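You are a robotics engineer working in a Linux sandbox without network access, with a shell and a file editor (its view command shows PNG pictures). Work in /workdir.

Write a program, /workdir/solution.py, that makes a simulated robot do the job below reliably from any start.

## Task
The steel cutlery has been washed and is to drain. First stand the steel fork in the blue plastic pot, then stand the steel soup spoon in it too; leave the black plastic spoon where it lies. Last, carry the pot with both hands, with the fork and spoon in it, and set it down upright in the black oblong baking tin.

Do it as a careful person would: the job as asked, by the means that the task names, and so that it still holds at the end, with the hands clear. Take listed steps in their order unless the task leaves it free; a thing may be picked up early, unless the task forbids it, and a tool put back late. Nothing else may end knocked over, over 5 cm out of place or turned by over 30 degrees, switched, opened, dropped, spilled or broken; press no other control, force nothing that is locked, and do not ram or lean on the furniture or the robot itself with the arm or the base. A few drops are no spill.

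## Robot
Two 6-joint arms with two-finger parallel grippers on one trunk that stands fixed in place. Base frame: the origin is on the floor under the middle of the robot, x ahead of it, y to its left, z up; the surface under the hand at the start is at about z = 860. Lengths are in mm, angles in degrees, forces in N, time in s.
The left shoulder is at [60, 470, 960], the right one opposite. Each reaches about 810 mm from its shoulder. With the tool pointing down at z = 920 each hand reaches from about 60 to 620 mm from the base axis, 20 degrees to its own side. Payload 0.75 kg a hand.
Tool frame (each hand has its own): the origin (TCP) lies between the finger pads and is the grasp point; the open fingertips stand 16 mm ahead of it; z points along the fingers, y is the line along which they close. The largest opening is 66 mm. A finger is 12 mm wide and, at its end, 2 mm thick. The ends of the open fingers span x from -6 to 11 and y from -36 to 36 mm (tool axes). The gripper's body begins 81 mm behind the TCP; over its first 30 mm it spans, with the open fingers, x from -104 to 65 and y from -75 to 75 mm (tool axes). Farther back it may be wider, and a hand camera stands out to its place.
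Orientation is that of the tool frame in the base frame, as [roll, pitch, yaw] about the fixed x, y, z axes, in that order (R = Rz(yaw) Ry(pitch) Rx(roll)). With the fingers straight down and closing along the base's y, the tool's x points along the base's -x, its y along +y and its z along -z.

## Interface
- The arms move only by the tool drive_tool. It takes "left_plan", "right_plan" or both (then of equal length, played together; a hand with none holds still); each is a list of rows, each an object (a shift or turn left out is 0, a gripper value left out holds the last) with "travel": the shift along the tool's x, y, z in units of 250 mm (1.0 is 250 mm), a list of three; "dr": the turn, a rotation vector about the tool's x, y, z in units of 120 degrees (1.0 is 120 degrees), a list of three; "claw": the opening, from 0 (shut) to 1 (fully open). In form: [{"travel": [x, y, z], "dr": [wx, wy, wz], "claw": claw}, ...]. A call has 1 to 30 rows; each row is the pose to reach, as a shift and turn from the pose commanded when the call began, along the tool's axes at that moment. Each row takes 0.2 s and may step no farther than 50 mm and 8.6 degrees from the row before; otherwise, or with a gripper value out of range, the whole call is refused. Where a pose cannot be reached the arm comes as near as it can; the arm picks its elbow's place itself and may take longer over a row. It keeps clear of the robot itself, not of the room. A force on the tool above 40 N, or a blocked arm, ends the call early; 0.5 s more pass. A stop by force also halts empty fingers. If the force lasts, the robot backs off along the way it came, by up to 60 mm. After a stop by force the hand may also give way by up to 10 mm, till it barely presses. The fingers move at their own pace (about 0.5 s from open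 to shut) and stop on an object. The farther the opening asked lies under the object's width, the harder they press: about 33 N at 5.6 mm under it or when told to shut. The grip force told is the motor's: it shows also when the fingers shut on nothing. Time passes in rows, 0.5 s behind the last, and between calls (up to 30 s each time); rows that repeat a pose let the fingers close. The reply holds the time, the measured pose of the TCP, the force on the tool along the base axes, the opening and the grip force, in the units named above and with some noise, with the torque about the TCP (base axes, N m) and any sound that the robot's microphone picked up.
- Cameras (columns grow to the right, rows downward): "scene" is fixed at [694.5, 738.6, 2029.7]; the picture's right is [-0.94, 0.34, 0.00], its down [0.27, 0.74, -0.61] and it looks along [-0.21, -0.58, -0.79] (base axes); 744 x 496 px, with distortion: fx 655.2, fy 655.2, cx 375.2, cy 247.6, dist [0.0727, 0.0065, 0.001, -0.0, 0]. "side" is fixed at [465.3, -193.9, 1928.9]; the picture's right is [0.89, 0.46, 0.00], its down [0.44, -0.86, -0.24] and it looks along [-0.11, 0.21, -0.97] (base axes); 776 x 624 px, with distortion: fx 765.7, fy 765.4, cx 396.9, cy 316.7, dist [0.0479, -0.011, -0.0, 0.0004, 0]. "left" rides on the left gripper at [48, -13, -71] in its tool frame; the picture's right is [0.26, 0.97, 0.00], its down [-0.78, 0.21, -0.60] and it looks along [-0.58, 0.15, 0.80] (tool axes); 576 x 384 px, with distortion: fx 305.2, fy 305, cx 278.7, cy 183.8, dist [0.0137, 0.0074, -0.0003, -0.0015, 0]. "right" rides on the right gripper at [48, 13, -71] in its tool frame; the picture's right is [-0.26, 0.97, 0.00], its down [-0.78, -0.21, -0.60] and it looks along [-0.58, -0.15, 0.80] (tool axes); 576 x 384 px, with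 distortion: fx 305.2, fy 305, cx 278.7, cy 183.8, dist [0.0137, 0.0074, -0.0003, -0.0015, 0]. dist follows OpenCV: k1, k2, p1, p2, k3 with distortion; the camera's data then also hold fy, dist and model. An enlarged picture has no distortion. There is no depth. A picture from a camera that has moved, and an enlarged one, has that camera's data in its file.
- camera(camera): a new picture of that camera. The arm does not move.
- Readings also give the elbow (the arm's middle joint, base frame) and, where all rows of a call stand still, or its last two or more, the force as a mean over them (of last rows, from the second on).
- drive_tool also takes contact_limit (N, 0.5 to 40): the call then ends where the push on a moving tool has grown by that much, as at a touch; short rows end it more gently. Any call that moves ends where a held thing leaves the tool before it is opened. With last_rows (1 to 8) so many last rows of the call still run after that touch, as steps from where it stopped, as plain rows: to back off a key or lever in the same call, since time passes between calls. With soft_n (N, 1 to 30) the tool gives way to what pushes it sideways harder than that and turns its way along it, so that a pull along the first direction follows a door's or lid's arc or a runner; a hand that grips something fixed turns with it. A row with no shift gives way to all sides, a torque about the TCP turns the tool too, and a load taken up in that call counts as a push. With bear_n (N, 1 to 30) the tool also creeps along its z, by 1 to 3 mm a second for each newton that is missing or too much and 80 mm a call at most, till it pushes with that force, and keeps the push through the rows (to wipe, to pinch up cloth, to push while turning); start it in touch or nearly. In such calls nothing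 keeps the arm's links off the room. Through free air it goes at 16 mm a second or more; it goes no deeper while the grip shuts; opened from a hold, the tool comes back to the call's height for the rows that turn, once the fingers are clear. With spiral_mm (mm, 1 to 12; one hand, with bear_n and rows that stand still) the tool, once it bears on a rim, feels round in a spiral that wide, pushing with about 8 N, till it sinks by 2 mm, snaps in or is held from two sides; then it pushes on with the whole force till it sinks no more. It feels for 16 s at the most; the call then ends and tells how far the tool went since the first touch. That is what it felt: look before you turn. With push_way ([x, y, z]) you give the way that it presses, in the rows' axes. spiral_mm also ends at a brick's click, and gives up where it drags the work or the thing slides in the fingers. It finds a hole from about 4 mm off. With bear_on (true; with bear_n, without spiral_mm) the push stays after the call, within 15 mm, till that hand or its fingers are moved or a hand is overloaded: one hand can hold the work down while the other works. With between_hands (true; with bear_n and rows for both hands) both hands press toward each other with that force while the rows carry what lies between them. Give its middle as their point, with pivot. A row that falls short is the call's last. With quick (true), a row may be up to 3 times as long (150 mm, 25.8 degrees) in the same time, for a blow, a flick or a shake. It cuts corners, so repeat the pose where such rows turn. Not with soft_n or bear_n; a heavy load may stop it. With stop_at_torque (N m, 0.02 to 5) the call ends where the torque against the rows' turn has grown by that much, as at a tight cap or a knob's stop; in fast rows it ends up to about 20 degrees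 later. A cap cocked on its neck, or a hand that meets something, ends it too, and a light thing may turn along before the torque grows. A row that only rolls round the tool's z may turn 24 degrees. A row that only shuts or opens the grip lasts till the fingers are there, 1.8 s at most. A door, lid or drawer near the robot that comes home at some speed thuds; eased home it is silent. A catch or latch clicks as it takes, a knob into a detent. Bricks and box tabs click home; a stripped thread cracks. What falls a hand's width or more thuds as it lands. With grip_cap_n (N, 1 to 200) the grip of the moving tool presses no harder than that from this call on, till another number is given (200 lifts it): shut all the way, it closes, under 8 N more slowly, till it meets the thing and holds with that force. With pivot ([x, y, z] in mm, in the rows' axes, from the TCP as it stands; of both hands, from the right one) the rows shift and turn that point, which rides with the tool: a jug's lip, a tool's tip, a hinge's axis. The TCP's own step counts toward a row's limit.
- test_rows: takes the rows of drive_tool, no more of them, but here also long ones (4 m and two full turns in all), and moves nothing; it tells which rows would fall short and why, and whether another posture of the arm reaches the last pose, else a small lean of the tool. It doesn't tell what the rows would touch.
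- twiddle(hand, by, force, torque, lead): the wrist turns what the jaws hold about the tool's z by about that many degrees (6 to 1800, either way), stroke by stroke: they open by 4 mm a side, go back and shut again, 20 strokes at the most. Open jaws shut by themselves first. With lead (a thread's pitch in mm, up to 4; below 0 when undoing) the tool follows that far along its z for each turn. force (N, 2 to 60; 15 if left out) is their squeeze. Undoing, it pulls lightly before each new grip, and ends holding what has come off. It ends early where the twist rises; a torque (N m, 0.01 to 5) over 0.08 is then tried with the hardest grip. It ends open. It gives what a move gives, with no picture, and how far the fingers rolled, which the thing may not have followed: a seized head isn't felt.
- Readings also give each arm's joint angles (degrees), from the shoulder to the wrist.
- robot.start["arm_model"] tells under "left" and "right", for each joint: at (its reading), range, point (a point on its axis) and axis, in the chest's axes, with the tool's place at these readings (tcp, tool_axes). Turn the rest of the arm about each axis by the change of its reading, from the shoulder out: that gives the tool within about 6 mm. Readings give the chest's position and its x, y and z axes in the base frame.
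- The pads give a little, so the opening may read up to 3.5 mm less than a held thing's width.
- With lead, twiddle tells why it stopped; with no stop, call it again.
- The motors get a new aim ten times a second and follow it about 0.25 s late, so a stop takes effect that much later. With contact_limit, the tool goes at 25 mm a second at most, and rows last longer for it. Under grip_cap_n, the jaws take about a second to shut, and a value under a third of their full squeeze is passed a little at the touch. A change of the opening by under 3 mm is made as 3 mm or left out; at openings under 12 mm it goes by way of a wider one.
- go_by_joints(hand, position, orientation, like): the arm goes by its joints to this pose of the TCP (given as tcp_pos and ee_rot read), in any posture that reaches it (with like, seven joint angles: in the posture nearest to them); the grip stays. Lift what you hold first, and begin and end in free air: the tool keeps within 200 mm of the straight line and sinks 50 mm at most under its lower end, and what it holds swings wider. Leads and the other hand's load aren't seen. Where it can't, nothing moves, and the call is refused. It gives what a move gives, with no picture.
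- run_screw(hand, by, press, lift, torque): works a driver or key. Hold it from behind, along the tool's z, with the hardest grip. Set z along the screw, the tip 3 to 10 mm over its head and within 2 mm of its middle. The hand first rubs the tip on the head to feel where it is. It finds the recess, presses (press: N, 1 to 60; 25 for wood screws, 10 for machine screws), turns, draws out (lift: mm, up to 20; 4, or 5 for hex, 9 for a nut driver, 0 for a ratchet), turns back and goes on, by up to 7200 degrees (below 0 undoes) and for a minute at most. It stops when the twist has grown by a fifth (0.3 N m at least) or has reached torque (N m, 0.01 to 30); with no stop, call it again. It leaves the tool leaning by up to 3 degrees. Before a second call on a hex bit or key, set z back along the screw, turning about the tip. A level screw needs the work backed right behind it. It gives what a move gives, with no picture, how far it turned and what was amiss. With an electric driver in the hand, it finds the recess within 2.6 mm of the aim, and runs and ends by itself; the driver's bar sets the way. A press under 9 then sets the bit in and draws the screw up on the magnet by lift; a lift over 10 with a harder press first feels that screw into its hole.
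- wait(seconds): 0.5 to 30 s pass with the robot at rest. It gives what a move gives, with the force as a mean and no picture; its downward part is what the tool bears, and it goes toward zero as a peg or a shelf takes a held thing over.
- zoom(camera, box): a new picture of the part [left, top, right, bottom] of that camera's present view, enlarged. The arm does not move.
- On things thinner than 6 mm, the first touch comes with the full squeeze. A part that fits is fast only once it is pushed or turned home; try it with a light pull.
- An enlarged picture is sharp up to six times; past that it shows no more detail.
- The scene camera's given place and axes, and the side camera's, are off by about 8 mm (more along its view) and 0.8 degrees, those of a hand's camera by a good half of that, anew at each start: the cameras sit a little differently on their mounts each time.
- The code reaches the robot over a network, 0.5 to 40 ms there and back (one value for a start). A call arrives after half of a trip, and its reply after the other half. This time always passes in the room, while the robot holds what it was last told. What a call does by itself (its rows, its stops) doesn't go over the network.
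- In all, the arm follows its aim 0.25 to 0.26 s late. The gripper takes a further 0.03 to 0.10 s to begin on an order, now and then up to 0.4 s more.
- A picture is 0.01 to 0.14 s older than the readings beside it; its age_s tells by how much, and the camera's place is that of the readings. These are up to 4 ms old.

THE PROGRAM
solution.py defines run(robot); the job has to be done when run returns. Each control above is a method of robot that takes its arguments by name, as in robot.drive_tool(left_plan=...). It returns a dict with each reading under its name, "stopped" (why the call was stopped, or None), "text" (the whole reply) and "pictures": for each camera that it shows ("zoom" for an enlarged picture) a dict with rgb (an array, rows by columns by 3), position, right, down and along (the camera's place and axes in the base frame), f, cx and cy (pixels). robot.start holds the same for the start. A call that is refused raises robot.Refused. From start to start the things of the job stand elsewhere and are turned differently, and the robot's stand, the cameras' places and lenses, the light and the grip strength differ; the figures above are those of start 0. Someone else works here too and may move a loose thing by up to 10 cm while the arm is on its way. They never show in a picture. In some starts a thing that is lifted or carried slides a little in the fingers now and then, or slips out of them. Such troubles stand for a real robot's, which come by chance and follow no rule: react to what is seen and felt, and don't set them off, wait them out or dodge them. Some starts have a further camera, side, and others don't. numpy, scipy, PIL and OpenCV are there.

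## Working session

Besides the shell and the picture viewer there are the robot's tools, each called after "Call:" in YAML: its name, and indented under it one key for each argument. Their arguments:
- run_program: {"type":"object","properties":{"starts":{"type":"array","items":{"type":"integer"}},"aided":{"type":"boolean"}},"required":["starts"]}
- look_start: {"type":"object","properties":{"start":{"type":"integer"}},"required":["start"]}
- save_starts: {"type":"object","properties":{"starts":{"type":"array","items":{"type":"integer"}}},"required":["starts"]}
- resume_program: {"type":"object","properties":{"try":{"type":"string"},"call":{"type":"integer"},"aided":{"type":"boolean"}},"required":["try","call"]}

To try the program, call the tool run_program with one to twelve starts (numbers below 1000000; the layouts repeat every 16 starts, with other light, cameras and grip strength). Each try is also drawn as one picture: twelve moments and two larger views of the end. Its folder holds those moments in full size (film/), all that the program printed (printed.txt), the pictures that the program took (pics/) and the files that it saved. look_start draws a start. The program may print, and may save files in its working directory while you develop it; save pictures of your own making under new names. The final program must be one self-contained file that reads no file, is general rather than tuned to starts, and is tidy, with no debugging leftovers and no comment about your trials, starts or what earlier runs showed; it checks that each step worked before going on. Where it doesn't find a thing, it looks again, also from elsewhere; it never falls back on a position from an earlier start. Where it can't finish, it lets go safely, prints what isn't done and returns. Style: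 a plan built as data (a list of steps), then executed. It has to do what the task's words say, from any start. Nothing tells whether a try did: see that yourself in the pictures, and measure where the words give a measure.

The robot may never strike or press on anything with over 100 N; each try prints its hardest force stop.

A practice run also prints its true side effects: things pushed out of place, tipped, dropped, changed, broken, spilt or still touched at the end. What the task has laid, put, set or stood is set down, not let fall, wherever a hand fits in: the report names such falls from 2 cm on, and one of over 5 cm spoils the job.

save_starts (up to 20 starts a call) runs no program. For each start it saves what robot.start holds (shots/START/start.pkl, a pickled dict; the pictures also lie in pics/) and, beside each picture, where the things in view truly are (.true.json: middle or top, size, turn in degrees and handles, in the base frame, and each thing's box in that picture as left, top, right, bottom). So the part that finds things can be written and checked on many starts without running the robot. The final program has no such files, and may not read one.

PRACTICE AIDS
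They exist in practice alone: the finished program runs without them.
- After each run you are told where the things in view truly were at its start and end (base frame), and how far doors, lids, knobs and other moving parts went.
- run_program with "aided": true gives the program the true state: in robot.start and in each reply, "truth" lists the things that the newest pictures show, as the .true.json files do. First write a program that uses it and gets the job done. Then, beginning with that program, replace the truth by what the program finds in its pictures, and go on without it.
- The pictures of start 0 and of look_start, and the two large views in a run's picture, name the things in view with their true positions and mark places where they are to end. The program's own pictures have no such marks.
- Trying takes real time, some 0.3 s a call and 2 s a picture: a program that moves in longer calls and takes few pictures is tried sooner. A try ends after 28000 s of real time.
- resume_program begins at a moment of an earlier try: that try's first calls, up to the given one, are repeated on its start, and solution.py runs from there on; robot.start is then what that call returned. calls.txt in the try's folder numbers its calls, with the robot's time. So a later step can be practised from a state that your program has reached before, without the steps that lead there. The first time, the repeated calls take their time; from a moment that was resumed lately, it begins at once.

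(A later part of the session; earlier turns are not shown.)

```bash
cd /workdir && ls && cat build.sh && wc -l src/*.py && cat src/a_head.py src/b_vision.py
```

```text
__pycache__
build.sh
devlib.py
exp1.py
exp2.py
exp3.py
exp4.py
mkres.sh
mont.py
pic.py
pics
runs
shots
solution.py
src
src_011
src_012
src_015
start0
tmp
tr.sh
#!/bin/bash
cd /workdir
if [ "$1" = final ]; then cat src/a_head.py src/b_vision.py src/c_arm.py src/d_job.py > solution.py
else cat src/a_head.py src/b_vision.py src/c_arm.py src/d_job.py src/z_dev.py > solution.py; fi
python3 -m py_compile solution.py && wc -l solution.py
  141 src/a_head.py
  406 src/b_vision.py
  350 src/c_arm.py
  783 src/d_job.py
   81 src/z_dev.py
   20 src/z_inj.py
 1781 total
"""Stand the steel fork and the steel soup spoon in the blue pot, then carry the pot
with both hands into the baking tin.

The fixed cameras tell roughly where things are.  Every touch is then aimed with the
hand's own camera, because only that shares the errors of the arm's readings.
Lengths are in mm, angles in degrees, forces in N.
"""
from collections import Counter
from copy import copy
from dataclasses import dataclass, field, replace
from itertools import product
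from typing import Callable

import cv2
import numpy as np
from scipy.fft import irfft2, rfft2
from scipy.optimize import least_squares
from scipy.spatial import ConvexHull, cKDTree
from scipy.spatial.transform import Rotation

COUNTER_Z = 860.0
WORK_AREA = (150.0, 780.0, -480.0, 520.0)      # x from, x to, y from, y to
HANDS = ("left", "right")
UP = np.array([0.0, 0.0, 1.0])

PIECE_LENGTH = 190.0
PIECE_TOP = 5.0                                # a lying handle's upper face over the counter
POT_HEIGHT = 115.0
POT_FLOOR = 7.0
POT_PROFILE = ((0.0, 39.8), (23.0, 43.0), (46.0, 45.3), (69.0, 46.8), (92.0, 47.7), (115.0, 47.5))
POT_RADIUS = 48.0
TIN_HALF = np.array([147.5, 117.5])
TIN_HEIGHT = 35.0
FINGERTIP = 16.0                               # ahead of the TCP
FULL_GAP = 66.0


class Setback(Exception):
    """A step did not work out as planned; it may be tried again."""


# ---------------------------------------------------------------- geometry

def turn(*rotvec):
    return Rotation.from_rotvec(np.radians(rotvec)).as_matrix()


def turn_of(matrix):
    return np.degrees(Rotation.from_matrix(matrix).as_rotvec())


def level(heading):
    """The level unit vector with this heading."""
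    return np.array([np.cos(np.radians(heading)), np.sin(np.radians(heading)), 0.0])


def heading_of(vector):
    return float(np.degrees(np.arctan2(vector[1], vector[0])))


def wrapped(angle):
    return (angle + 180.0) % 360.0 - 180.0


def norm(vector, axis=-1):
    return np.linalg.norm(vector, axis=axis)


@dataclass
class Pose:
    at: np.ndarray
    axes: np.ndarray = field(default_factory=lambda: np.eye(3))

    def place(self, points):
        return np.asarray(points, float) @ self.axes.T + self.at

    def then(self, other):
        return Pose(self.place(other.at), self.axes @ other.axes)

    def inverse(self):
        return Pose(-self.at @ self.axes, self.axes.T)

    def shifted(self, shift):
        return Pose(self.at + shift, self.axes)

    def toward(self, other, share):
        swing = turn(*turn_of(other.axes @ self.axes.T) * share)
        return Pose(self.at + (other.at - self.at) * share, swing @ self.axes)

    @property
    def heading(self):
        return heading_of(self.axes[:, 0])

    @property
    def tilt(self):
        return float(np.degrees(np.arccos(np.clip(self.axes[2, 2], -1.0, 1.0))))


def on_counter(x, y, heading=0.0, height=0.0):
    return Pose(np.array([x, y, COUNTER_Z + height]), turn(0, 0, heading))


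def ring(radius, height, count=36):
    angles = np.linspace(0, 2 * np.pi, count, endpoint=False)
    return np.stack([radius * np.cos(angles), radius * np.sin(angles), np.full(count, height)], 1)


def rounded_box(half, corner, height):
    circle = ring(corner, height, 24) @ turn(0, 0, 7.5).T
    return circle + np.sign(circle) * [*(half - corner), 0.0]


def mirrored(side):
    """A closed flat outline, anticlockwise, from the half of it that has y > 0."""
    side = np.asarray(side, float)
    return np.pad(np.vstack([side * [1, -1], side[::-1]]), ((0, 0), (0, 1)))


def bowl(middle, length, width):
    angles = np.radians(np.linspace(168, 6, 14))
    return list(zip(middle + length * np.cos(angles), width * np.sin(angles)))


# A piece of cutlery has its origin at the end of its handle and its x toward its head.
NECK = 134.0
HANDLE = [(0, 5.0), (2.5, 7.3), (38, 7.3), (NECK, 3.2)]
OUTLINES = {
    "fork": mirrored(HANDLE + [(150.5, 12.3), (159, 12.3), (190, 11.3)]),
    "spoon": mirrored(HANDLE + bowl(162, 28, 19.2)),
}
PIECE_PARTS = {kind: (points[points[:, 0] <= NECK], points[points[:, 0] >= NECK]) for kind, points in OUTLINES.items()}
# The pot and the tin have their origin in the middle of their foot.
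POT_BODY = np.vstack([ring(radius, height) for height, radius in POT_PROFILE])
TIN_BODY = np.vstack([rounded_box(TIN_HALF, 25.0, TIN_HEIGHT), rounded_box(TIN_HALF - 4, 21.0, 2.0)])
# Sections through a finger, from its tip back: x from, x to, y from and y to (both beyond the pad), z.
FINGER_SECTIONS = ((-2.2, 8.4, 0.0, 0.2, 16.0), (-12.5, 14.4, 2.7, 13.6, -14.0), (-27.0, 23.0, 6.4, 32.0, -55.0))


def finger_body(side, gap):
    return np.array([(x, side * (0.518 * gap + y), z) for *spans, z in FINGER_SECTIONS
                     for x in spans[:2] for y in spans[2:]])

# ---------------------------------------------------------------- vision

class View:
    """A picture together with the geometry of its camera."""

    def __init__(self, picture):
        self.rgb = np.asarray(picture["rgb"], np.float32)
        self.eye = np.array(picture["position"], float)
        self.axes = np.array([picture["right"], picture["down"], picture["along"]], float)
        self.focal = np.array([picture["f"], picture.get("fy", picture["f"])], float)
        self.middle = np.array([picture["cx"], picture["cy"]], float)
        self.dist = np.array(picture.get("dist", np.zeros(5)), float)
        self.clear = np.ones(self.rgb.shape[:2], np.float32)
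        self.logs = np.log(cv2.GaussianBlur(self.rgb, (0, 0), 0.7) + 10.0)

    def project(self, points):
        local = (np.asarray(points, float) - self.eye) @ self.axes.T
        flat = np.clip(local[..., :2] / np.maximum(local[..., 2:], 1.0), -4.0, 4.0)
        x, y = flat[..., 0], flat[..., 1]
        k1, k2, p1, p2, k3 = self.dist
        r2 = np.minimum(x * x + y * y, 2.0)
        gain = 1 + r2 * (k1 + r2 * (k2 + r2 * k3))
        bent = np.stack([x * gain + 2 * p1 * x * y + p2 * (r2 + 2 * x * x),
                         y * gain + 2 * p2 * x * y + p1 * (r2 + 2 * y * y)], -1)
        return bent * self.focal + self.middle

    def at_height(self, pixel, z):
        """Where the ray of a pixel meets the level plane at z."""
        flat = cv2.undistortPoints(np.array([[(pixel - self.middle) / self.focal]]), np.eye(3), self.dist)
        ray = np.append(flat.ravel(), 1.0) @ self.axes
        return self.eye + ray * (z - self.eye[2]) / ray[2]

    def scale_at(self, point):
        """Pixels to a millimetre at this point."""
        return self.focal[0] / max((point - self.eye) @ self.axes[2], 30.0)

    def silhouette(self, points):
        mask = np.zeros(self.clear.shape, np.uint8)
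        cv2.fillConvexPoly(mask, cv2.convexHull(np.round(self.project(points)).astype(np.int32)), 1)
        return mask

    def hide(self, points, margin):
        """Leave out of account what a convex body covers, and so many pixels round it."""
        size = 2 * int(margin) + 1
        self.clear[cv2.dilate(self.silhouette(points), np.ones((size, size), np.uint8)) > 0] = 0.0

    def without(self, bodies, margin):
        twin = copy(self)
        twin.clear = self.clear.copy()
        for points in bodies:
            twin.hide(points, margin)
        return twin


def sample(image, pixels):
    pixels = np.asarray(pixels, np.float32)
    return cv2.remap(image, pixels[..., 0], pixels[..., 1], cv2.INTER_LINEAR)


def is_blue(rgb):
    red, green, blue = np.moveaxis(rgb, -1, 0)
    return (blue > 1.45 * red + 12) & (green > 0.3 * blue) & (blue > 0.95 * green) & (blue > 40)


def is_orange(rgb):
    red, green, blue = np.moveaxis(rgb, -1, 0)
    return (red > 70) & (green < 0.84 * red) & (green > 0.42 * red) & (blue < 0.88 * green)


# How much an edge looks like that of a thing, from the logarithms of the colours on its two sides.

def pot_edge(inside, outside):
    step = inside - outside
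    bluer = (step[..., 2] - step[..., 0]) * (outside[..., 2] - outside[..., 0] < 0.45)
    brighter = step[..., 2] * (outside[..., 2] < 4.35) * (inside[..., 2] - inside[..., 0] > 0.7)
    return np.maximum(bluer, brighter).clip(0.0) * (inside[..., 2] > inside[..., 0] - 0.05)


def dark_edge(inside, outside):
    return np.clip(outside.max(-1) - inside.max(-1), 0.0, None) * (inside.max(-1) < 4.95)


def steel_edge(inside, outside):
    step = inside - outside
    paler = (step[..., 1] - step[..., 0]) * (outside[..., 0] > 4.2)
    on_orange = outside[..., 0] - outside[..., 1] > 0.14
    return np.maximum(4.0 * paler, 0.4 * norm(step) * ~on_orange)


def any_edge(inside, outside):
    return 1.5 * norm(inside - outside)


def border_points(view, pose, corners, count):
    """Points spread along a closed outline, in the thing's axes, each with a second one a little on."""
    ends = np.roll(corners, -1, 0)
    lengths = np.sqrt(norm(view.project(pose.place(ends)) - view.project(pose.place(corners)))
                      * norm(ends - corners))
    reached = np.cumsum(lengths)
    marks = (np.arange(count) + 0.5) / count * reached[-1]
    edge = np.searchsorted(reached, marks)
    along = (ends - corners)[edge]
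    points = ends[edge] - along * ((reached[edge] - marks) / lengths[edge])[:, None]
    return points, points + along / norm(along)[:, None] * 0.1


def body_border(body, count=160):
    def border(view, pose):
        return border_points(view, pose, body[ConvexHull(view.project(pose.place(body))).vertices], count)
    return border


def piece_border(kind):
    def border(view, pose):
        corners = OUTLINES[kind]
        if (view.eye - pose.at) @ pose.axes[:, 2] > 0:
            corners = corners[::-1]
        return border_points(view, pose, corners, 220)
    return border


def edge_profiles(view, pose, border, edge, reach):
    """The strength of the edge at each pixel step across a thing's border."""
    points, onward = border(view, pose)
    pixels = view.project(pose.place(points))
    along = view.project(pose.place(onward)) - pixels
    outward = along[:, ::-1] * [1, -1] / (norm(along)[:, None] + 1e-9)
    steps = np.arange(-reach - 2, reach + 3)
    lines = pixels[:, None] + steps[:, None] * outward[:, None]
    colours, clear = sample(view.logs, lines), sample(view.clear, lines) > 0.99
    strength = edge(colours[:, :-4], colours[:, 4:]) + edge(colours[:, 1:-3], colours[:, 3:-1])
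    clear = clear[:, :-4] & clear[:, 4:]
    return points, pixels, outward, strength * clear, clear[:, reach]


@dataclass
class Fit:
    pose: Pose
    points: np.ndarray   # along the border, in the thing's axes
    clear: np.ndarray    # whether each is in clear view
    edges: np.ndarray    # how strong an edge the picture has there; 0 for none

    @property
    def seen(self):
        return self.clear.sum() / max(len(self.clear), 1)

    @property
    def support(self):
        return np.count_nonzero(self.edges[self.clear]) / max(self.clear.sum(), 1)

    @property
    def contrast(self):
        return self.edges[self.clear].clip(0.0, 2.5).sum() / max(self.clear.sum(), 1)

    def part(self, chosen):
        return Fit(self.pose, self.points[chosen], self.clear[chosen], self.edges[chosen])

    def good(self, seen=0.35, support=0.6):
        return self.seen >= seen and self.support >= support


def best_of(fits, **least):
    """The pose of the best supported fit that is good, or None."""
    fit = max((fit for fit in fits if fit.good(**least)), key=lambda fit: fit.support ** 3 * fit.seen, default=None)
    return fit and fit.pose


def fit_outline(view, guess, border, edge, spread, reaches, pivot=(0.0, 0.0, 0.0)):
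    """Fit a thing's border to the edges in a picture.

    spread: how far it may be from the guess, along and about its own axes at the pivot.
    reaches: how far to seek the edges in each round, in mm.
    """
    spread, pivot = np.array(spread, float), np.array(pivot, float)

    def posed(change):
        swing = turn(*change[3:] * spread[3:])
        return guess.then(Pose(pivot + change[:3] * spread[:3] - swing @ pivot, swing))

    change = np.zeros(6)
    scale = view.scale_at(guess.place(pivot))
    for reach_mm in reaches:
        reach = max(int(round(reach_mm * scale)), 3)
        points, pixels, outward, strength, clear = edge_profiles(view, posed(change), border, edge, reach)
        steps = np.arange(-reach, reach + 1)
        best = np.argmax(strength / (1 + (steps / reach) ** 2), 1)
        edges = strength[np.arange(len(best)), best]
        found = edges > 0.3
        if found.sum() < 12:
            return Fit(guess, points, clear, 0.0 * edges)
        weights = strength[found] ** 2 * (np.abs(np.arange(len(steps)) - best[found, None]) <= 1)
        targets = pixels[found] + outward[found] * (weights @ steps / weights.sum(1))[:, None]

        def misses(change):
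            gaps = view.project(posed(change).place(points[found])) - targets
            return (gaps * outward[found]).sum(1)

        def costs(change, slack=max(reach / 4, 1.0)):
            miss = misses(change) / slack
            return np.append(0.8 * np.sign(miss) * np.sqrt(np.log1p(miss * miss)), change)

        change = least_squares(costs, change, max_nfev=15).x
    met = found.copy()
    met[found] = np.abs(misses(change)) < max(1.6, 0.9 * scale)
    return Fit(posed(change), points, clear, edges * met)


class Overhead:
    """What a view shows of a level plane, as a map with x down its rows and y along its columns."""

    def __init__(self, view, area, height, pitch):
        self.corner, self.pitch, self.height = np.array(area[::2]), pitch, height
        x, y = np.meshgrid(np.arange(*area[:2], pitch), np.arange(*area[2:], pitch), indexing="ij")
        pixels = view.project(np.stack([x, y, np.full_like(x, COUNTER_Z + height)], -1))
        self.rgb = sample(cv2.GaussianBlur(view.rgb, (0, 0), 0.7), pixels)
        self.clear = (sample(view.clear, pixels) > 0.99) & ~is_blue(self.rgb)

    def classes(self):
        """Maps of what is steel and of what is black: 1 where it is, -1 where it isn't, 0 where unknown."""
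        logs = np.log(self.rgb + 8.0)
        tones = np.dstack([logs[..., 1] - logs[..., 0], logs[..., 1]])
        bare = counter = is_orange(self.rgb) & self.clear
        if counter.sum() < 100:
            return np.zeros(bare.shape, np.float32), np.zeros(bare.shape, np.float32)
        for width in (25.0, 12.0, 8.0):
            weight = bare.astype(np.float32)[..., None]
            total = cv2.GaussianBlur(np.dstack([tones * weight, weight]), (0, 0), width / self.pitch)
            usual = (total[..., :2] + 1e-3 * np.median(tones[counter], 0)) / (total[..., 2:] + 1e-3)
            paler, brighter = np.moveaxis(tones - usual, -1, 0)
            bare = counter & (paler < 0.04)
        dark = np.clip((-0.62 - brighter) / 0.25, 0.0, 1.0)
        steel = np.clip((paler - 0.03) / 0.05, 0.0, 1.0) * (1 - dark)
        return tuple(((2 * share - 1) * self.clear).astype(np.float32) for share in (steel, dark))

    def room_at(self, points):
        """How far the bare counter reaches round each point."""
        bare = (is_orange(self.rgb) & (np.maximum(*self.classes()) < 0)).astype(np.uint8)
        room = cv2.distanceTransform(cv2.morphologyEx(bare, cv2.MORPH_CLOSE, np.ones((3, 3))), cv2.DIST_L2, 3)
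        return self.pitch * sample(room, (np.array(points)[..., :2] - self.corner)[..., ::-1] / self.pitch)

    def search(self, evidence, outline, band, headings, keep=3):
        """The best places of a flat outline: evidence in a band within it and none in a band around."""
        middle = (outline.max(0) + outline.min(0)) / 2
        half = int((norm(outline - middle).max() + band) / self.pitch) + 2
        shape = [cv2.getOptimalDFTSize(size + half + 1) for size in np.maximum(evidence.shape, half)]
        spectrum = rfft2(evidence, shape)
        best = np.full(evidence.shape, -1.0, np.float32)
        best_heading = np.zeros(evidence.shape, np.float32)
        for heading in headings:
            corners = ((outline - middle) @ turn(0, 0, heading).T)[:, 1::-1] / self.pitch + half
            inside = np.zeros((2 * half + 1,) * 2, np.uint8)
            cv2.fillPoly(inside, [np.round(corners * 16).astype(np.int32)], 1, shift=4)
            within, around = (part * (cv2.distanceTransform(part, cv2.DIST_L2, 3) * self.pitch < band)
                              for part in (inside, 1 - inside))
            kernel = (within / within.sum() - around / around.sum()).astype(np.float32) / 2
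            score = irfft2(spectrum * rfft2(kernel[::-1, ::-1], shape), shape)
            score = score[half:half + best.shape[0], half:half + best.shape[1]]
            best_heading[score > best] = heading
            best = np.maximum(best, score)
        places = []
        for _ in range(keep):
            cell = np.unravel_index(best.argmax(), best.shape)
            centre = on_counter(*self.corner + np.array(cell) * self.pitch, best_heading[cell], self.height)
            places.append((float(best[cell]), centre.then(Pose(-middle * [1, 1, 0]))))
            cv2.circle(best, (int(cell[1]), int(cell[0])), int(45 / self.pitch), -1.0, -1)
        return places


def area_round(point, half):
    return point[0] - half, point[0] + half, point[1] - half, point[1] + half


def middle_of(piece):
    return piece.place([PIECE_LENGTH / 2, 0, 0])


def reversed_piece(piece):
    return piece.then(Pose(np.array([PIECE_LENGTH, 0.0, 0.0]), turn(0, 0, 180)))


def spot_pot(view, area=WORK_AREA):
    """Roughly where the pot stands: the blue patch over the counter that is nearest to its size."""
    mask = cv2.morphologyEx((is_blue(view.rgb) * view.clear).astype(np.uint8), cv2.MORPH_CLOSE,
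                            np.ones((7, 7), np.uint8))
    count, _, stats, centres = cv2.connectedComponentsWithStats(mask)
    places = []
    for size, centre in zip(stats[1:, cv2.CC_STAT_AREA], centres[1:]):
        x, y, _ = view.at_height(centre, COUNTER_Z + 0.58 * POT_HEIGHT)
        if size > 80 and area[0] < x < area[1] and area[2] < y < area[3]:
            pot = on_counter(x, y)
            share = size / max((view.silhouette(pot.place(POT_BODY)) * view.clear).sum(), 1)
            places.append((min(share, 1 / share), pot))
    share, pot = max(places, key=lambda place: place[0], default=(0.0, None))
    return pot if share > 0.3 else None


def fit_pot(view, guess, spread=(30, 30, 0.3, 0.1, 0.1, 0.01), reaches=(20, 12, 6, 3, 2)):
    return fit_outline(view, guess, body_border(POT_BODY), pot_edge, spread, reaches, (0, 0, POT_HEIGHT / 2))


def find_pot(view):
    guess = spot_pot(view)
    return guess and best_of([fit_pot(view, guess)], seen=0.4, support=0.55)


def pot_near(view, guess):
    """The pot as a hand camera shows it near a guess, though the fingers hide much of it; or None."""
    worth = (2.0 * is_blue(view.rgb) - 1.0) * view.clear
    for pitch in (14.0, 5.0):
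        guess = max((guess.shifted([pitch * x, pitch * y, 0.0]) for x, y in product(range(-3, 4), repeat=2)),
                    key=lambda pot: worth[view.silhouette(pot.place(POT_BODY)) > 0].sum() - norm(pot.at - guess.at))
    fits = [fit_pot(view, guess.shifted(UP * z), (12, 12, 10, 3, 3, 0.01), (9, 5, 3, 2, 1.5)) for z in (0, -10, 10)]
    return best_of(fits, seen=0.15, support=0.6)


def pot_by_rim(view, guess):
    """The pot from a short arc of its rim, as a hand sees it from just over its mouth; or None."""
    fits = [fit_pot(view, guess.shifted([x, y, 0.0]), (10, 10, 4, 1, 1, 0.01), (14, 8, 4, 2))
            for x, y in ((0, 0), *product((-12, 12), repeat=2))]
    pots = [fit.pose for fit in fits if fit.good(0.06, 0.85)]
    return min(pots, key=lambda pot: norm(pot.at - guess.at), default=None)


def pot_mismatch(view, pot):
    """The share of the pixels in and just around a pot's expected outline that gainsay it."""
    inner, outer, near = (view.silhouette(pot.place(POT_BODY * [scale, scale, 1.0])) * view.clear > 0
                          for scale in (0.72, 1.28, 2.0))
    warm = view.rgb[..., 0] > view.rgb[..., 2] + 25
    wrong = (inner & warm).sum() + (near & ~outer & is_blue(view.rgb)).sum()
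    return wrong / (inner.sum() + 400.0)


def fit_tin(view, guess, reaches=(14, 8, 4, 3)):
    """Fit the tin.  A camera's error along its view makes it seem higher or lower, which is taken out again."""
    fit = fit_outline(view, guess, body_border(TIN_BODY, 240), dark_edge, (20, 20, 4, 0.5, 0.5, 6), reaches)
    x, y, _ = view.at_height(view.project(fit.pose.at), COUNTER_Z)
    return replace(fit, pose=on_counter(x, y, fit.pose.heading))


def find_tin(view):
    """The tin, by its black rim on the counter."""
    overhead = Overhead(view, (WORK_AREA[0], WORK_AREA[1] + 80, *WORK_AREA[2:]), 0.7 * TIN_HEIGHT, 3.0)
    bright = overhead.rgb.max(-1)
    counter = is_orange(overhead.rgb) & (bright > 0.6 * np.percentile(bright, 80))
    evidence = np.where(counter, -1.0, bright < 0.45 * np.percentile(bright, 80)) * overhead.clear
    places = overhead.search(evidence.astype(np.float32), rounded_box(TIN_HALF, 25.0, 0.0), 14.0, range(0, 180, 3))
    fits = [fit_tin(view, on_counter(tin.at[0] + x, tin.at[1] + y, tin.heading)) for score, tin in places
            for x, y in product((0, -18, 18), repeat=2) if score > max(0.2, 0.7 * places[0][0])]
    fit = max((fit for fit in fits if fit.good(0.35, 0.7)), key=lambda fit: fit.contrast, default=None)
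    return fit and fit.pose


def piece_places(view, kind, area, pitch=1.5):
    """The places that look most like this piece of steel cutlery, best first."""
    overhead = Overhead(view, area, PIECE_TOP, pitch)
    places = overhead.search(overhead.classes()[0], OUTLINES[kind], 9.0, range(0, 360, 3), keep=5)
    return [piece for score, piece in places if score > 0.25]


def fit_piece(view, kind, guess, spread=(15, 15, 6, 2, 2, 8), reaches=(8, 4, 2, 1.5, 1.5), pivot=(60, 0, 0)):
    return fit_outline(view, guess, piece_border(kind), steel_edge, spread, reaches, pivot)


def is_steel(view, piece):
    """Whether a piece's handle is too bright, against the counter beside it, to be of black plastic."""
    pixels = view.project(piece.place([np.linspace([8, y, 0], [110, y, 0], 30) for y in (0, -15, 15)]))
    clear = (sample(view.clear, pixels) > 0.99).all(0)
    middle, *sides = sample(view.logs, pixels)[:, clear, :2].mean(-1)
    return clear.sum() >= 8 and np.median(middle - np.mean(sides, 0)) > -0.68


def recognise(view, kind, guess, rivals):
    """Fit a piece near the guess, either way round; None unless it plainly is this piece and none of its rivals."""
    def fitted(name):
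        fits = [fit_piece(view, name, pose) for pose in (guess, reversed_piece(guess))]
        return max(fits, key=lambda fit: fit.support)

    fit = fitted(kind)
    handle, end = (fit.part(fit.points[:, 0] < length) for length in (NECK, 3.0))
    plain = fit.good(0.5, 0.77) and handle.good(0.5, 0.9) and (end.seen < 0.5 or end.support > 0.5)
    if plain and is_steel(view, fit.pose) and all(fitted(rival).support < fit.support - 0.04 for rival in rivals):
        return fit.pose
    return None


def clutter_beside(view, piece):
    """Points of other things that lie beside a piece's handle, in the piece's axes."""
    overhead = Overhead(view, area_round(piece.place([50, 0, 0]), 90.0), PIECE_TOP, 1.5)
    covered = cv2.morphologyEx((np.maximum(*overhead.classes()) > 0).astype(np.uint8), cv2.MORPH_OPEN,
                               np.ones((3, 3), np.uint8))
    points = overhead.corner + np.argwhere(covered) * overhead.pitch
    points = (points - piece.at[:2]) @ turn(0, 0, piece.heading)[:2, :2]
    return points[np.abs(points[:, 1]) > 12.0]


def fit_fingers(view, tool, gap):
    """Where the tool is by the look of its fingertips."""
    def border(view, pose):
        parts = [body_border(finger_body(side, gap)[:8], 240)(view, pose) for side in (-1, 1)]
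        points, onward = (np.vstack(part) for part in zip(*parts))
        return points[points[:, 2] > -10], onward[points[:, 2] > -10]

    fits = [fit_outline(view, tool.then(Pose(np.array([x, 0.0, z]))), border, dark_edge, (6, 4, 7, 0.3, 0.3, 0.4),
                        (8, 4, 2, 1, 1), (0, 0, FINGERTIP)) for x, z in ((0, 0), *product((-4, 4), (-7, 7)))]
    return max(fits, key=lambda fit: fit.support)
```

```bash
cd /workdir && cat src/c_arm.py
```

```text
# ---------------------------------------------------------------- arms

def box_points(*spans, pitch=14.0):
    grids = [np.linspace(low, high, int(np.ceil((high - low) / pitch)) + 1) for low, high in spans]
    return np.array(list(product(*grids)))


# The hand without its fingers, in tool axes: rail, carriage, motor, housing and camera.
HAND_BODY = np.vstack([
    box_points((-22, 22), (-76, 76), (-102, -76)),
    box_points((-36, 33), (-40, 40), (-104, -90)),
    box_points((-38, 28), (-28, 28), (-200, -104), pitch=22),
    box_points((-116, -36), (-24, 24), (-142, -103), pitch=18),
    box_points((22, 66), (-23, 23), (-96, -68)),
])
LINK_RADIUS = 48.0
TOUCH_STEP = 1.6
TOUCH_FORCE = 11.0
STIFFNESS = np.array([2.8, 5.0, 6.0, 1.5, 2.5, 1.0])       # N m for a degree, shoulder to wrist


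def hand_points(gap):
    fingers = [finger_body(side, gap).reshape(-1, 4, 3) for side in (-1, 1)]
    return np.vstack([HAND_BODY] + [np.linspace(a, b, 6).reshape(-1, 3)
                                    for finger in fingers for a, b in zip(finger, finger[1:])])


def about(axis, angle):
    c, s = np.cos(np.radians(angle)), np.sin(np.radians(angle))
    if axis == "z":
        return np.array([[c, -s, 0], [s, c, 0], [0, 0, 1]])
    return np.array([[c, 0, s], [0, 1, 0], [-s, 0, c]])


def pointing(heading, pitch=0.0):
    """Tool axes with the fingers down and -x toward the heading, then swung toward it by pitch."""
    return about("z", heading) @ about("y", 180.0 - pitch)


class Arm:
    """One arm's kinematics, and what was last asked of it."""

    def __init__(self, hand, start):
        model = start["arm_model"][hand]
        chest = Pose(np.array(start["chest position"]), np.array(start["chest axes"]).T)
        shoulder, elbow, wrist, tcp = chest.place([model["point"][i] for i in (1, 3, 5)] + [model["tcp"]])
        self.hand, self.side = hand, 1.0 if hand == "right" else -1.0
        self.shoulder = shoulder
        self.upper, self.fore, self.tool = norm(elbow - shoulder), norm(wrist - elbow), norm(tcp - wrist)
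        ahead = (elbow - shoulder) @ level(self.side * model["at"][0])
        self.crank = np.degrees(np.arctan2(ahead, (elbow - shoulder)[2])) - model["at"][1]
        self.limits = np.delete(np.array(model["range"]), 2, 0)
        self.read(start)
        self.forget_aim()
        self.claw = 1.0

    def read(self, reply):
        axes = Rotation.from_euler("xyz", reply[self.hand + "_ee_rot"], degrees=True).as_matrix()
        self.pose = Pose(np.array(reply[self.hand + "_tcp_pos"], float), axes)
        self.joints = np.delete(np.array(reply[self.hand + "_joint angles"], float), 2)
        self.gap = reply[self.hand + "_finger_gap"]
        self.force = np.array(reply[self.hand + "_contact_force"], float)
        self.grip_force = reply[self.hand + "_gripper_force"]

    def forget_aim(self):
        """After a stop the robot is commanded to where it is."""
        self.command, self.aim = self.pose, self.joints
        self.sense, self.push = np.zeros(6), np.zeros(3)

    def skeleton(self, joints):
        """The elbow, the wrist and the tool's pose."""
        waist = about("z", self.side * joints[0])
        elbow = self.shoulder + waist @ about("y", joints[1] + self.crank)[:, 2] * self.upper
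        axes = waist @ about("y", joints[1] + joints[2])
        wrist = elbow + axes[:, 2] * self.fore
        axes = axes @ about("z", self.side * joints[3]) @ about("y", joints[4]) @ about("z", self.side * joints[5])
        return elbow, wrist, Pose(wrist + axes[:, 2] * self.tool, axes)

    def forward(self, joints):
        return self.skeleton(joints)[2]

    def stretch(self, pose):
        return norm(pose.at - pose.axes[:, 2] * self.tool - self.shoulder)

    def inverse(self, pose):
        """The joint angles for a pose, elbow up and wrist bent forward; None where out of reach."""
        way = pose.at - pose.axes[:, 2] * self.tool - self.shoulder
        far = norm(way)
        if not 90.0 < far < self.upper + self.fore - 4.0:
            return None
        slope = np.arccos(way[2] / far)
        upper = slope - np.arccos((self.upper ** 2 + far ** 2 - self.fore ** 2) / (2 * self.upper * far))
        fore = slope + np.arccos((self.fore ** 2 + far ** 2 - self.upper ** 2) / (2 * self.fore * far))
        waist, upper, fore = heading_of(way), np.degrees(upper) - self.crank, np.degrees(fore)
        rest = (about("z", waist) @ about("y", fore)).T @ pose.axes
        roll, bend, spin = np.degrees([np.arctan2(rest[1, 2], rest[0, 2]), np.arccos(np.clip(rest[2, 2], -1, 1)),
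                                       np.arctan2(rest[2, 1], -rest[2, 0])])
        return np.array([self.side * waist, upper, fore - upper, self.side * roll, bend, self.side * spin])

    def leeway(self, poses):
        """The fewest degrees that the joints keep from their limits and from a straight wrist."""
        joints = [self.inverse(pose) for pose in poses]
        if any(each is None for each in joints) or np.abs(np.diff(joints, axis=0)).max(initial=0) > 90:
            return -90.0
        joints = np.array(joints)
        return min((joints - self.limits[:, 0]).min(), (self.limits[:, 1] - joints).min(), joints[:, 4].min() - 7)

    def lag(self, joints):
        """How far the joints rest from their command: sag by gravity, and friction against the last motion."""
        upper, fore = np.radians([joints[1] + self.crank, joints[1] + joints[2]])
        outward = self.forward(joints).axes[:, 2] @ level(self.side * joints[0])
        load = np.sin(upper) + 0.6 * np.sin(fore) + 0.1 * outward
        sag = np.array([0.0, 0.17 + 1.03 * load, 0.4, 0.0, 0.06, 0.0])
        friction = np.array([0.14, 0.52 + 0.52 * load, 0.37, 0.14, 0.22, 0.1])
        return sag - 0.92 * friction * self.sense

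    def command_for(self, joints):
        """The pose to command so that the arm comes to these joint angles, pressing with self.push."""
        self.sense = np.clip(self.sense + (joints - self.aim) / 0.06, -1.0, 1.0)
        self.aim = joints
        offset = -self.lag(joints)
        if self.push.any():
            at = self.forward(joints).at
            levers = np.array([self.forward(joints + step).at - at for step in np.eye(6) * 0.1]) / np.radians(100.0)
            offset += levers @ self.push / STIFFNESS
        return self.forward(np.clip(joints + offset, *self.limits.T))

    def line(self, goal, step):
        """Joint angles along the straight way from the present aim to a pose."""
        begin = self.forward(self.aim)
        count = int(max(norm(goal.at - begin.at) / step, norm(turn_of(goal.axes @ begin.axes.T)) / 5.0)) + 1
        path = [self.inverse(begin.toward(goal, share)) for share in np.linspace(0, 1, count + 1)[1:]]
        if any(joints is None for joints in path) or np.abs(np.diff([self.aim, *path], axis=0)).max() > 60:
            raise Setback(f"the {self.hand} hand cannot reach that far")
        return path

    def links(self, joints):
        elbow, wrist, _ = self.skeleton(joints)
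        return np.vstack([np.linspace(self.shoulder, elbow, 8)[3:], np.linspace(elbow, wrist, 10)])

    def bodies(self):
        """Convex bodies that cover the arm and its hand as they are now."""
        elbow, wrist, _ = self.skeleton(self.joints)
        disc = ring(LINK_RADIUS, 0.0, 8)
        links = [np.vstack([begin + disc, end + disc]) for begin, end in ((self.shoulder, elbow), (elbow, wrist))]
        fingers = [finger_body(side, self.gap) for side in (-1, 1)]
        return links + [self.pose.place(part) for part in (HAND_BODY, *fingers)]


@dataclass
class Room:
    """What is known to stand in the hands' way."""
    pot: Pose = None
    tin: Pose = None
    standing: dict = field(default_factory=dict)           # kind of piece: the heading of its lean

    def shifted(self, shift):
        return replace(self, pot=self.pot and self.pot.shifted(shift), tin=self.tin and self.tin.shifted(shift))

    def clearance(self, points):
        gaps = [np.full(len(points), 200.0)]
        if self.pot is not None:
            local = points - self.pot.at
            gaps.append(outside(norm(local[:, :2]) - POT_RADIUS, local[:, 2] - POT_HEIGHT))
            for heading in self.standing.values():
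                handle = np.linspace(level(heading) * 40 + UP * POT_HEIGHT, level(heading) * 72 + UP * 178, 5)
                gaps.append(norm(local[:, None] - handle).min(1) - 22.0)
        if self.tin is not None:
            local = self.tin.inverse().place(points)
            gaps.append(outside(*(np.abs(local[:, :2]) - TIN_HALF).T, local[:, 2] - TIN_HEIGHT))
        return np.min(gaps, 0)


def outside(*excesses):
    """The signed distance from a solid, from how far a point lies beyond each of its bounds."""
    excesses = np.stack(excesses, -1)
    return norm(np.maximum(excesses, 0.0)) + np.minimum(excesses.max(-1), 0.0)


class Rig:
    """The robot's two arms and its cameras."""

    def __init__(self, robot):
        self.robot = robot
        self.arms = {hand: Arm(hand, robot.start) for hand in HANDS}
        self.fixed_cameras = [name for name in ("scene", "side") if name in robot.start["pictures"]]
        self.wide = {name: View(robot.start["pictures"][name]) for name in self.fixed_cameras}
        self.mount_errors = {hand: [] for hand in HANDS}
        for hand, arm in self.arms.items():
            self.hand_view(arm, robot.start["pictures"][hand])

    def other(self, arm):
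        return self.arms["left" if arm.hand == "right" else "right"]

    def drive(self, paths, claw=None, hold=1, **options):
        """Play joint paths, one to an arm, together."""
        count = max(len(path) for path in paths.values())
        commands = {}
        for arm, path in paths.items():
            path = np.array([arm.aim, *path])
            marks = np.linspace(0, len(path) - 1, count + 1)
            path = np.array([np.interp(marks, np.arange(len(path)), column) for column in path.T]).T
            first = path[0] + np.clip(path[1] - path[0], -0.13, 0.13)      # takes up the friction
            commands[arm] = [arm.command] + [arm.command_for(joints) for joints in (first, *path[1:])]
            arm.claw = arm.claw if claw is None else float(np.clip(claw, 0.0, 1.0))
        rows = []
        for index in range(count + 1):
            steps = [poses[index].inverse().then(poses[index + 1]) for poses in commands.values()]
            parts = int(max(max(norm(step.at) / 45.0, norm(turn_of(step.axes)) / 8.0) for step in steps)) + 1
            rows += [{arm: poses[index].toward(poses[index + 1], (part + 1) / parts) for arm, poses in commands.items()}
                     for part in range(parts)]
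        rows += rows[-1:] * hold
        for begin in range(0, len(rows), 30):
            self.send(rows[begin:begin + 30], options)

    def send(self, rows, options):
        plans = {}
        for arm in rows[0]:
            steps = [arm.command.inverse().then(row[arm]) for row in rows]
            plans[arm.hand + "_plan"] = [{"travel": (step.at / 250.0).tolist(), "claw": arm.claw,
                                          "dr": (turn_of(step.axes) / 120.0).tolist()} for step in steps]
        reply = self.robot.drive_tool(**plans, **options)
        for arm in self.arms.values():
            arm.read(reply)
        for arm, pose in rows[-1].items():
            arm.command = pose
            if reply["stopped"]:
                arm.forget_aim()
        if reply["stopped"]:
            raise Setback(reply["stopped"])

    def move(self, goals, step=25.0, **options):
        """Go straight to a pose with each of these arms."""
        self.drive({arm: arm.line(goal, step) for arm, goal in goals.items()}, **options)

    def settle(self, goals, step=15.0, within=2.0, **options):
        """Go straight to the poses, and make up for what the readings show to be missing."""
        self.move(goals, step, **options)
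        for _ in range(2):
            misses = {arm: goal.at - arm.pose.at for arm, goal in goals.items()}
            if max(norm(miss) for miss in misses.values()) < within:
                break
            self.move({arm: arm.forward(arm.aim).shifted(np.clip(miss, -6, 6)) for arm, miss in misses.items()})

    def grip(self, arms, claw, **options):
        self.drive({arm: [arm.aim] for arm in arms}, claw=claw, hold=5, **options)

    def lower_to_touch(self, arms, farthest):
        """Go down in small steps till the readings no longer follow, or the force rises; tells whether they did."""
        heights, forces = [np.mean([arm.pose.at[2] for arm in arms])], []
        for _ in range(int(farthest / TOUCH_STEP)):
            self.move({arm: arm.forward(arm.aim).shifted(-TOUCH_STEP * UP) for arm in arms}, hold=0)
            heights.append(np.mean([arm.pose.at[2] for arm in arms]))
            forces.append(np.mean([arm.force[2] for arm in arms]))
            stalled = len(heights) > 3 and heights[-4] - heights[-1] < TOUCH_STEP
            if stalled or forces[-1] > np.median(forces[:3]) + TOUCH_FORCE:
                return True
        return False

    def hover(self, arm, height):
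        """Lift off what the hand touches and come down again till it reads this much above it."""
        goal = arm.pose.at[2] + height
        self.move({arm: arm.forward(arm.aim).shifted((height + 9.0) * UP)}, step=5.0, hold=0)
        for _ in range(10):
            above = arm.pose.at[2] - goal
            if above < 0.3:
                break
            self.move({arm: arm.forward(arm.aim).shifted(-min(0.6 * above + 0.2, 3.0) * UP)}, hold=0)

    def rise(self, arm, height, **options):
        """Go straight up to this height, or as near to it as the joints allow."""
        here = arm.forward(arm.aim)
        poses = [here.shifted(UP * lift) for lift in np.arange(height - here.at[2], 0.0, -15.0)]
        goal = next((pose for pose in poses if arm.leeway([pose]) > 3.0 and arm.stretch(pose) < 580.0), None)
        if goal is not None:
            self.move({arm: goal}, **options)

    def path_clearance(self, arm, path, room, load=()):
        """The least distance of the arm, its hand and its load from the room and from the other arm."""
        other = self.other(arm)
        bodies = ((cKDTree(other.forward(other.aim).place(hand_points(FULL_GAP))), 10.0),
                  (cKDTree(other.links(other.aim)), LINK_RADIUS + 10.0))
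        shape = np.vstack([hand_points(arm.gap), *load])
        hand = np.vstack([arm.forward(joints).place(shape) for joints in path])
        links = np.vstack([arm.links(joints) for joints in path])
        gaps = []
        for points, radius in ((hand, 0.0), (links, LINK_RADIUS)):
            gaps += [room.clearance(points).min() - radius, points[:, 2].min() - COUNTER_Z - radius]
            gaps += [tree.query(points, distance_upper_bound=200.0)[0].min() - girth - radius for tree, girth in bodies]
        return min(gaps)

    def route(self, arm, begin, end, room, load=()):
        """A path through joint space, arched as high as it needs to be, and its clearance."""
        span = np.abs(end - begin)
        count = int(max(span[:3].max() / 3.0, span[3:].sum() / 7.0, 3))
        shares = (1 - np.cos(np.linspace(0, np.pi, int(1.3 * count) + 1)))[:, None] / 2
        wanted = min(self.path_clearance(arm, [begin, end], room, load) - 3.0, 40.0)
        routes = []
        for arch in (0.0, 8.0, 16.0, 26.0):
            path = begin + (end - begin) * shares - arch * np.sqrt(np.sin(np.pi * shares).clip(0)) * np.eye(6)[1]
            path = np.clip(path, *(arm.limits + [2.0, -2.0]).T)
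            routes.append((self.path_clearance(arm, path[::2], room, load), path[1:]))
            if routes[-1][0] >= wanted:
                break
        return max(routes, key=lambda route: route[0])

    def travel(self, arm, goal, room, load=(), **options):
        """Go through free air to a pose, however the wrist has to turn for it."""
        end = arm.inverse(goal)
        if end is None:
            raise Setback(f"the {arm.hand} hand cannot reach that far")
        clearance, path = self.route(arm, arm.aim, end, room, load)
        if clearance < min(8.0, self.path_clearance(arm, [arm.aim], room, load) - 3.0):
            raise Setback(f"no clear way for the {arm.hand} hand")
        self.drive({arm: path}, **options)

    def anchor(self, arm):
        """Give the present command again as an absolute pose, so that no error stays in the relative ones."""
        angles = Rotation.from_matrix(arm.command.axes).as_euler("xyz", degrees=True)
        arm.read(self.robot.go_by_joints(hand=arm.hand, position=arm.command.at.tolist(), orientation=angles.tolist(),
                                         like=np.insert(arm.aim, 2, 0.0).tolist()))

    def look(self, camera):
        picture = self.robot.camera(camera=camera)["pictures"][camera]
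        if camera in HANDS:
            return self.hand_view(self.arms[camera], picture)
        return View(picture).without([body for arm in self.arms.values() for body in arm.bodies()], 6)

    def look_closely(self, camera, points):
        """An enlarged picture of these points from a fixed camera; None if they are out of its view."""
        wide = self.wide[camera]
        pixels, size = wide.project(points), wide.clear.shape[::-1]
        low, high = np.clip([pixels.min(0), pixels.max(0)], 0, size).astype(int)
        if (high - low).min() < 20:
            return None
        return View(self.robot.zoom(camera=camera, box=[*low.tolist(), *high.tolist()])["pictures"]["zoom"])

    def hand_view(self, arm, picture):
        """A hand camera's view, set right by where it shows the fingertips, with the fingers left out."""
        view, errors = View(picture), self.mount_errors[arm.hand]
        if arm.gap > 30.0 and len(errors) < 5:
            fit = fit_fingers(view, arm.pose, arm.gap)
            if fit.good(0.9, 0.93):
                errors.append(arm.pose.inverse().then(fit.pose).place([0, 0, FINGERTIP]) - [0, 0, FINGERTIP])
        if errors:
            view.eye -= arm.pose.axes @ np.median(errors, 0)
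        for side in (-1, 1):
            view.hide(arm.pose.place(finger_body(side, arm.gap)), 6 if errors else 16)
        return view
```

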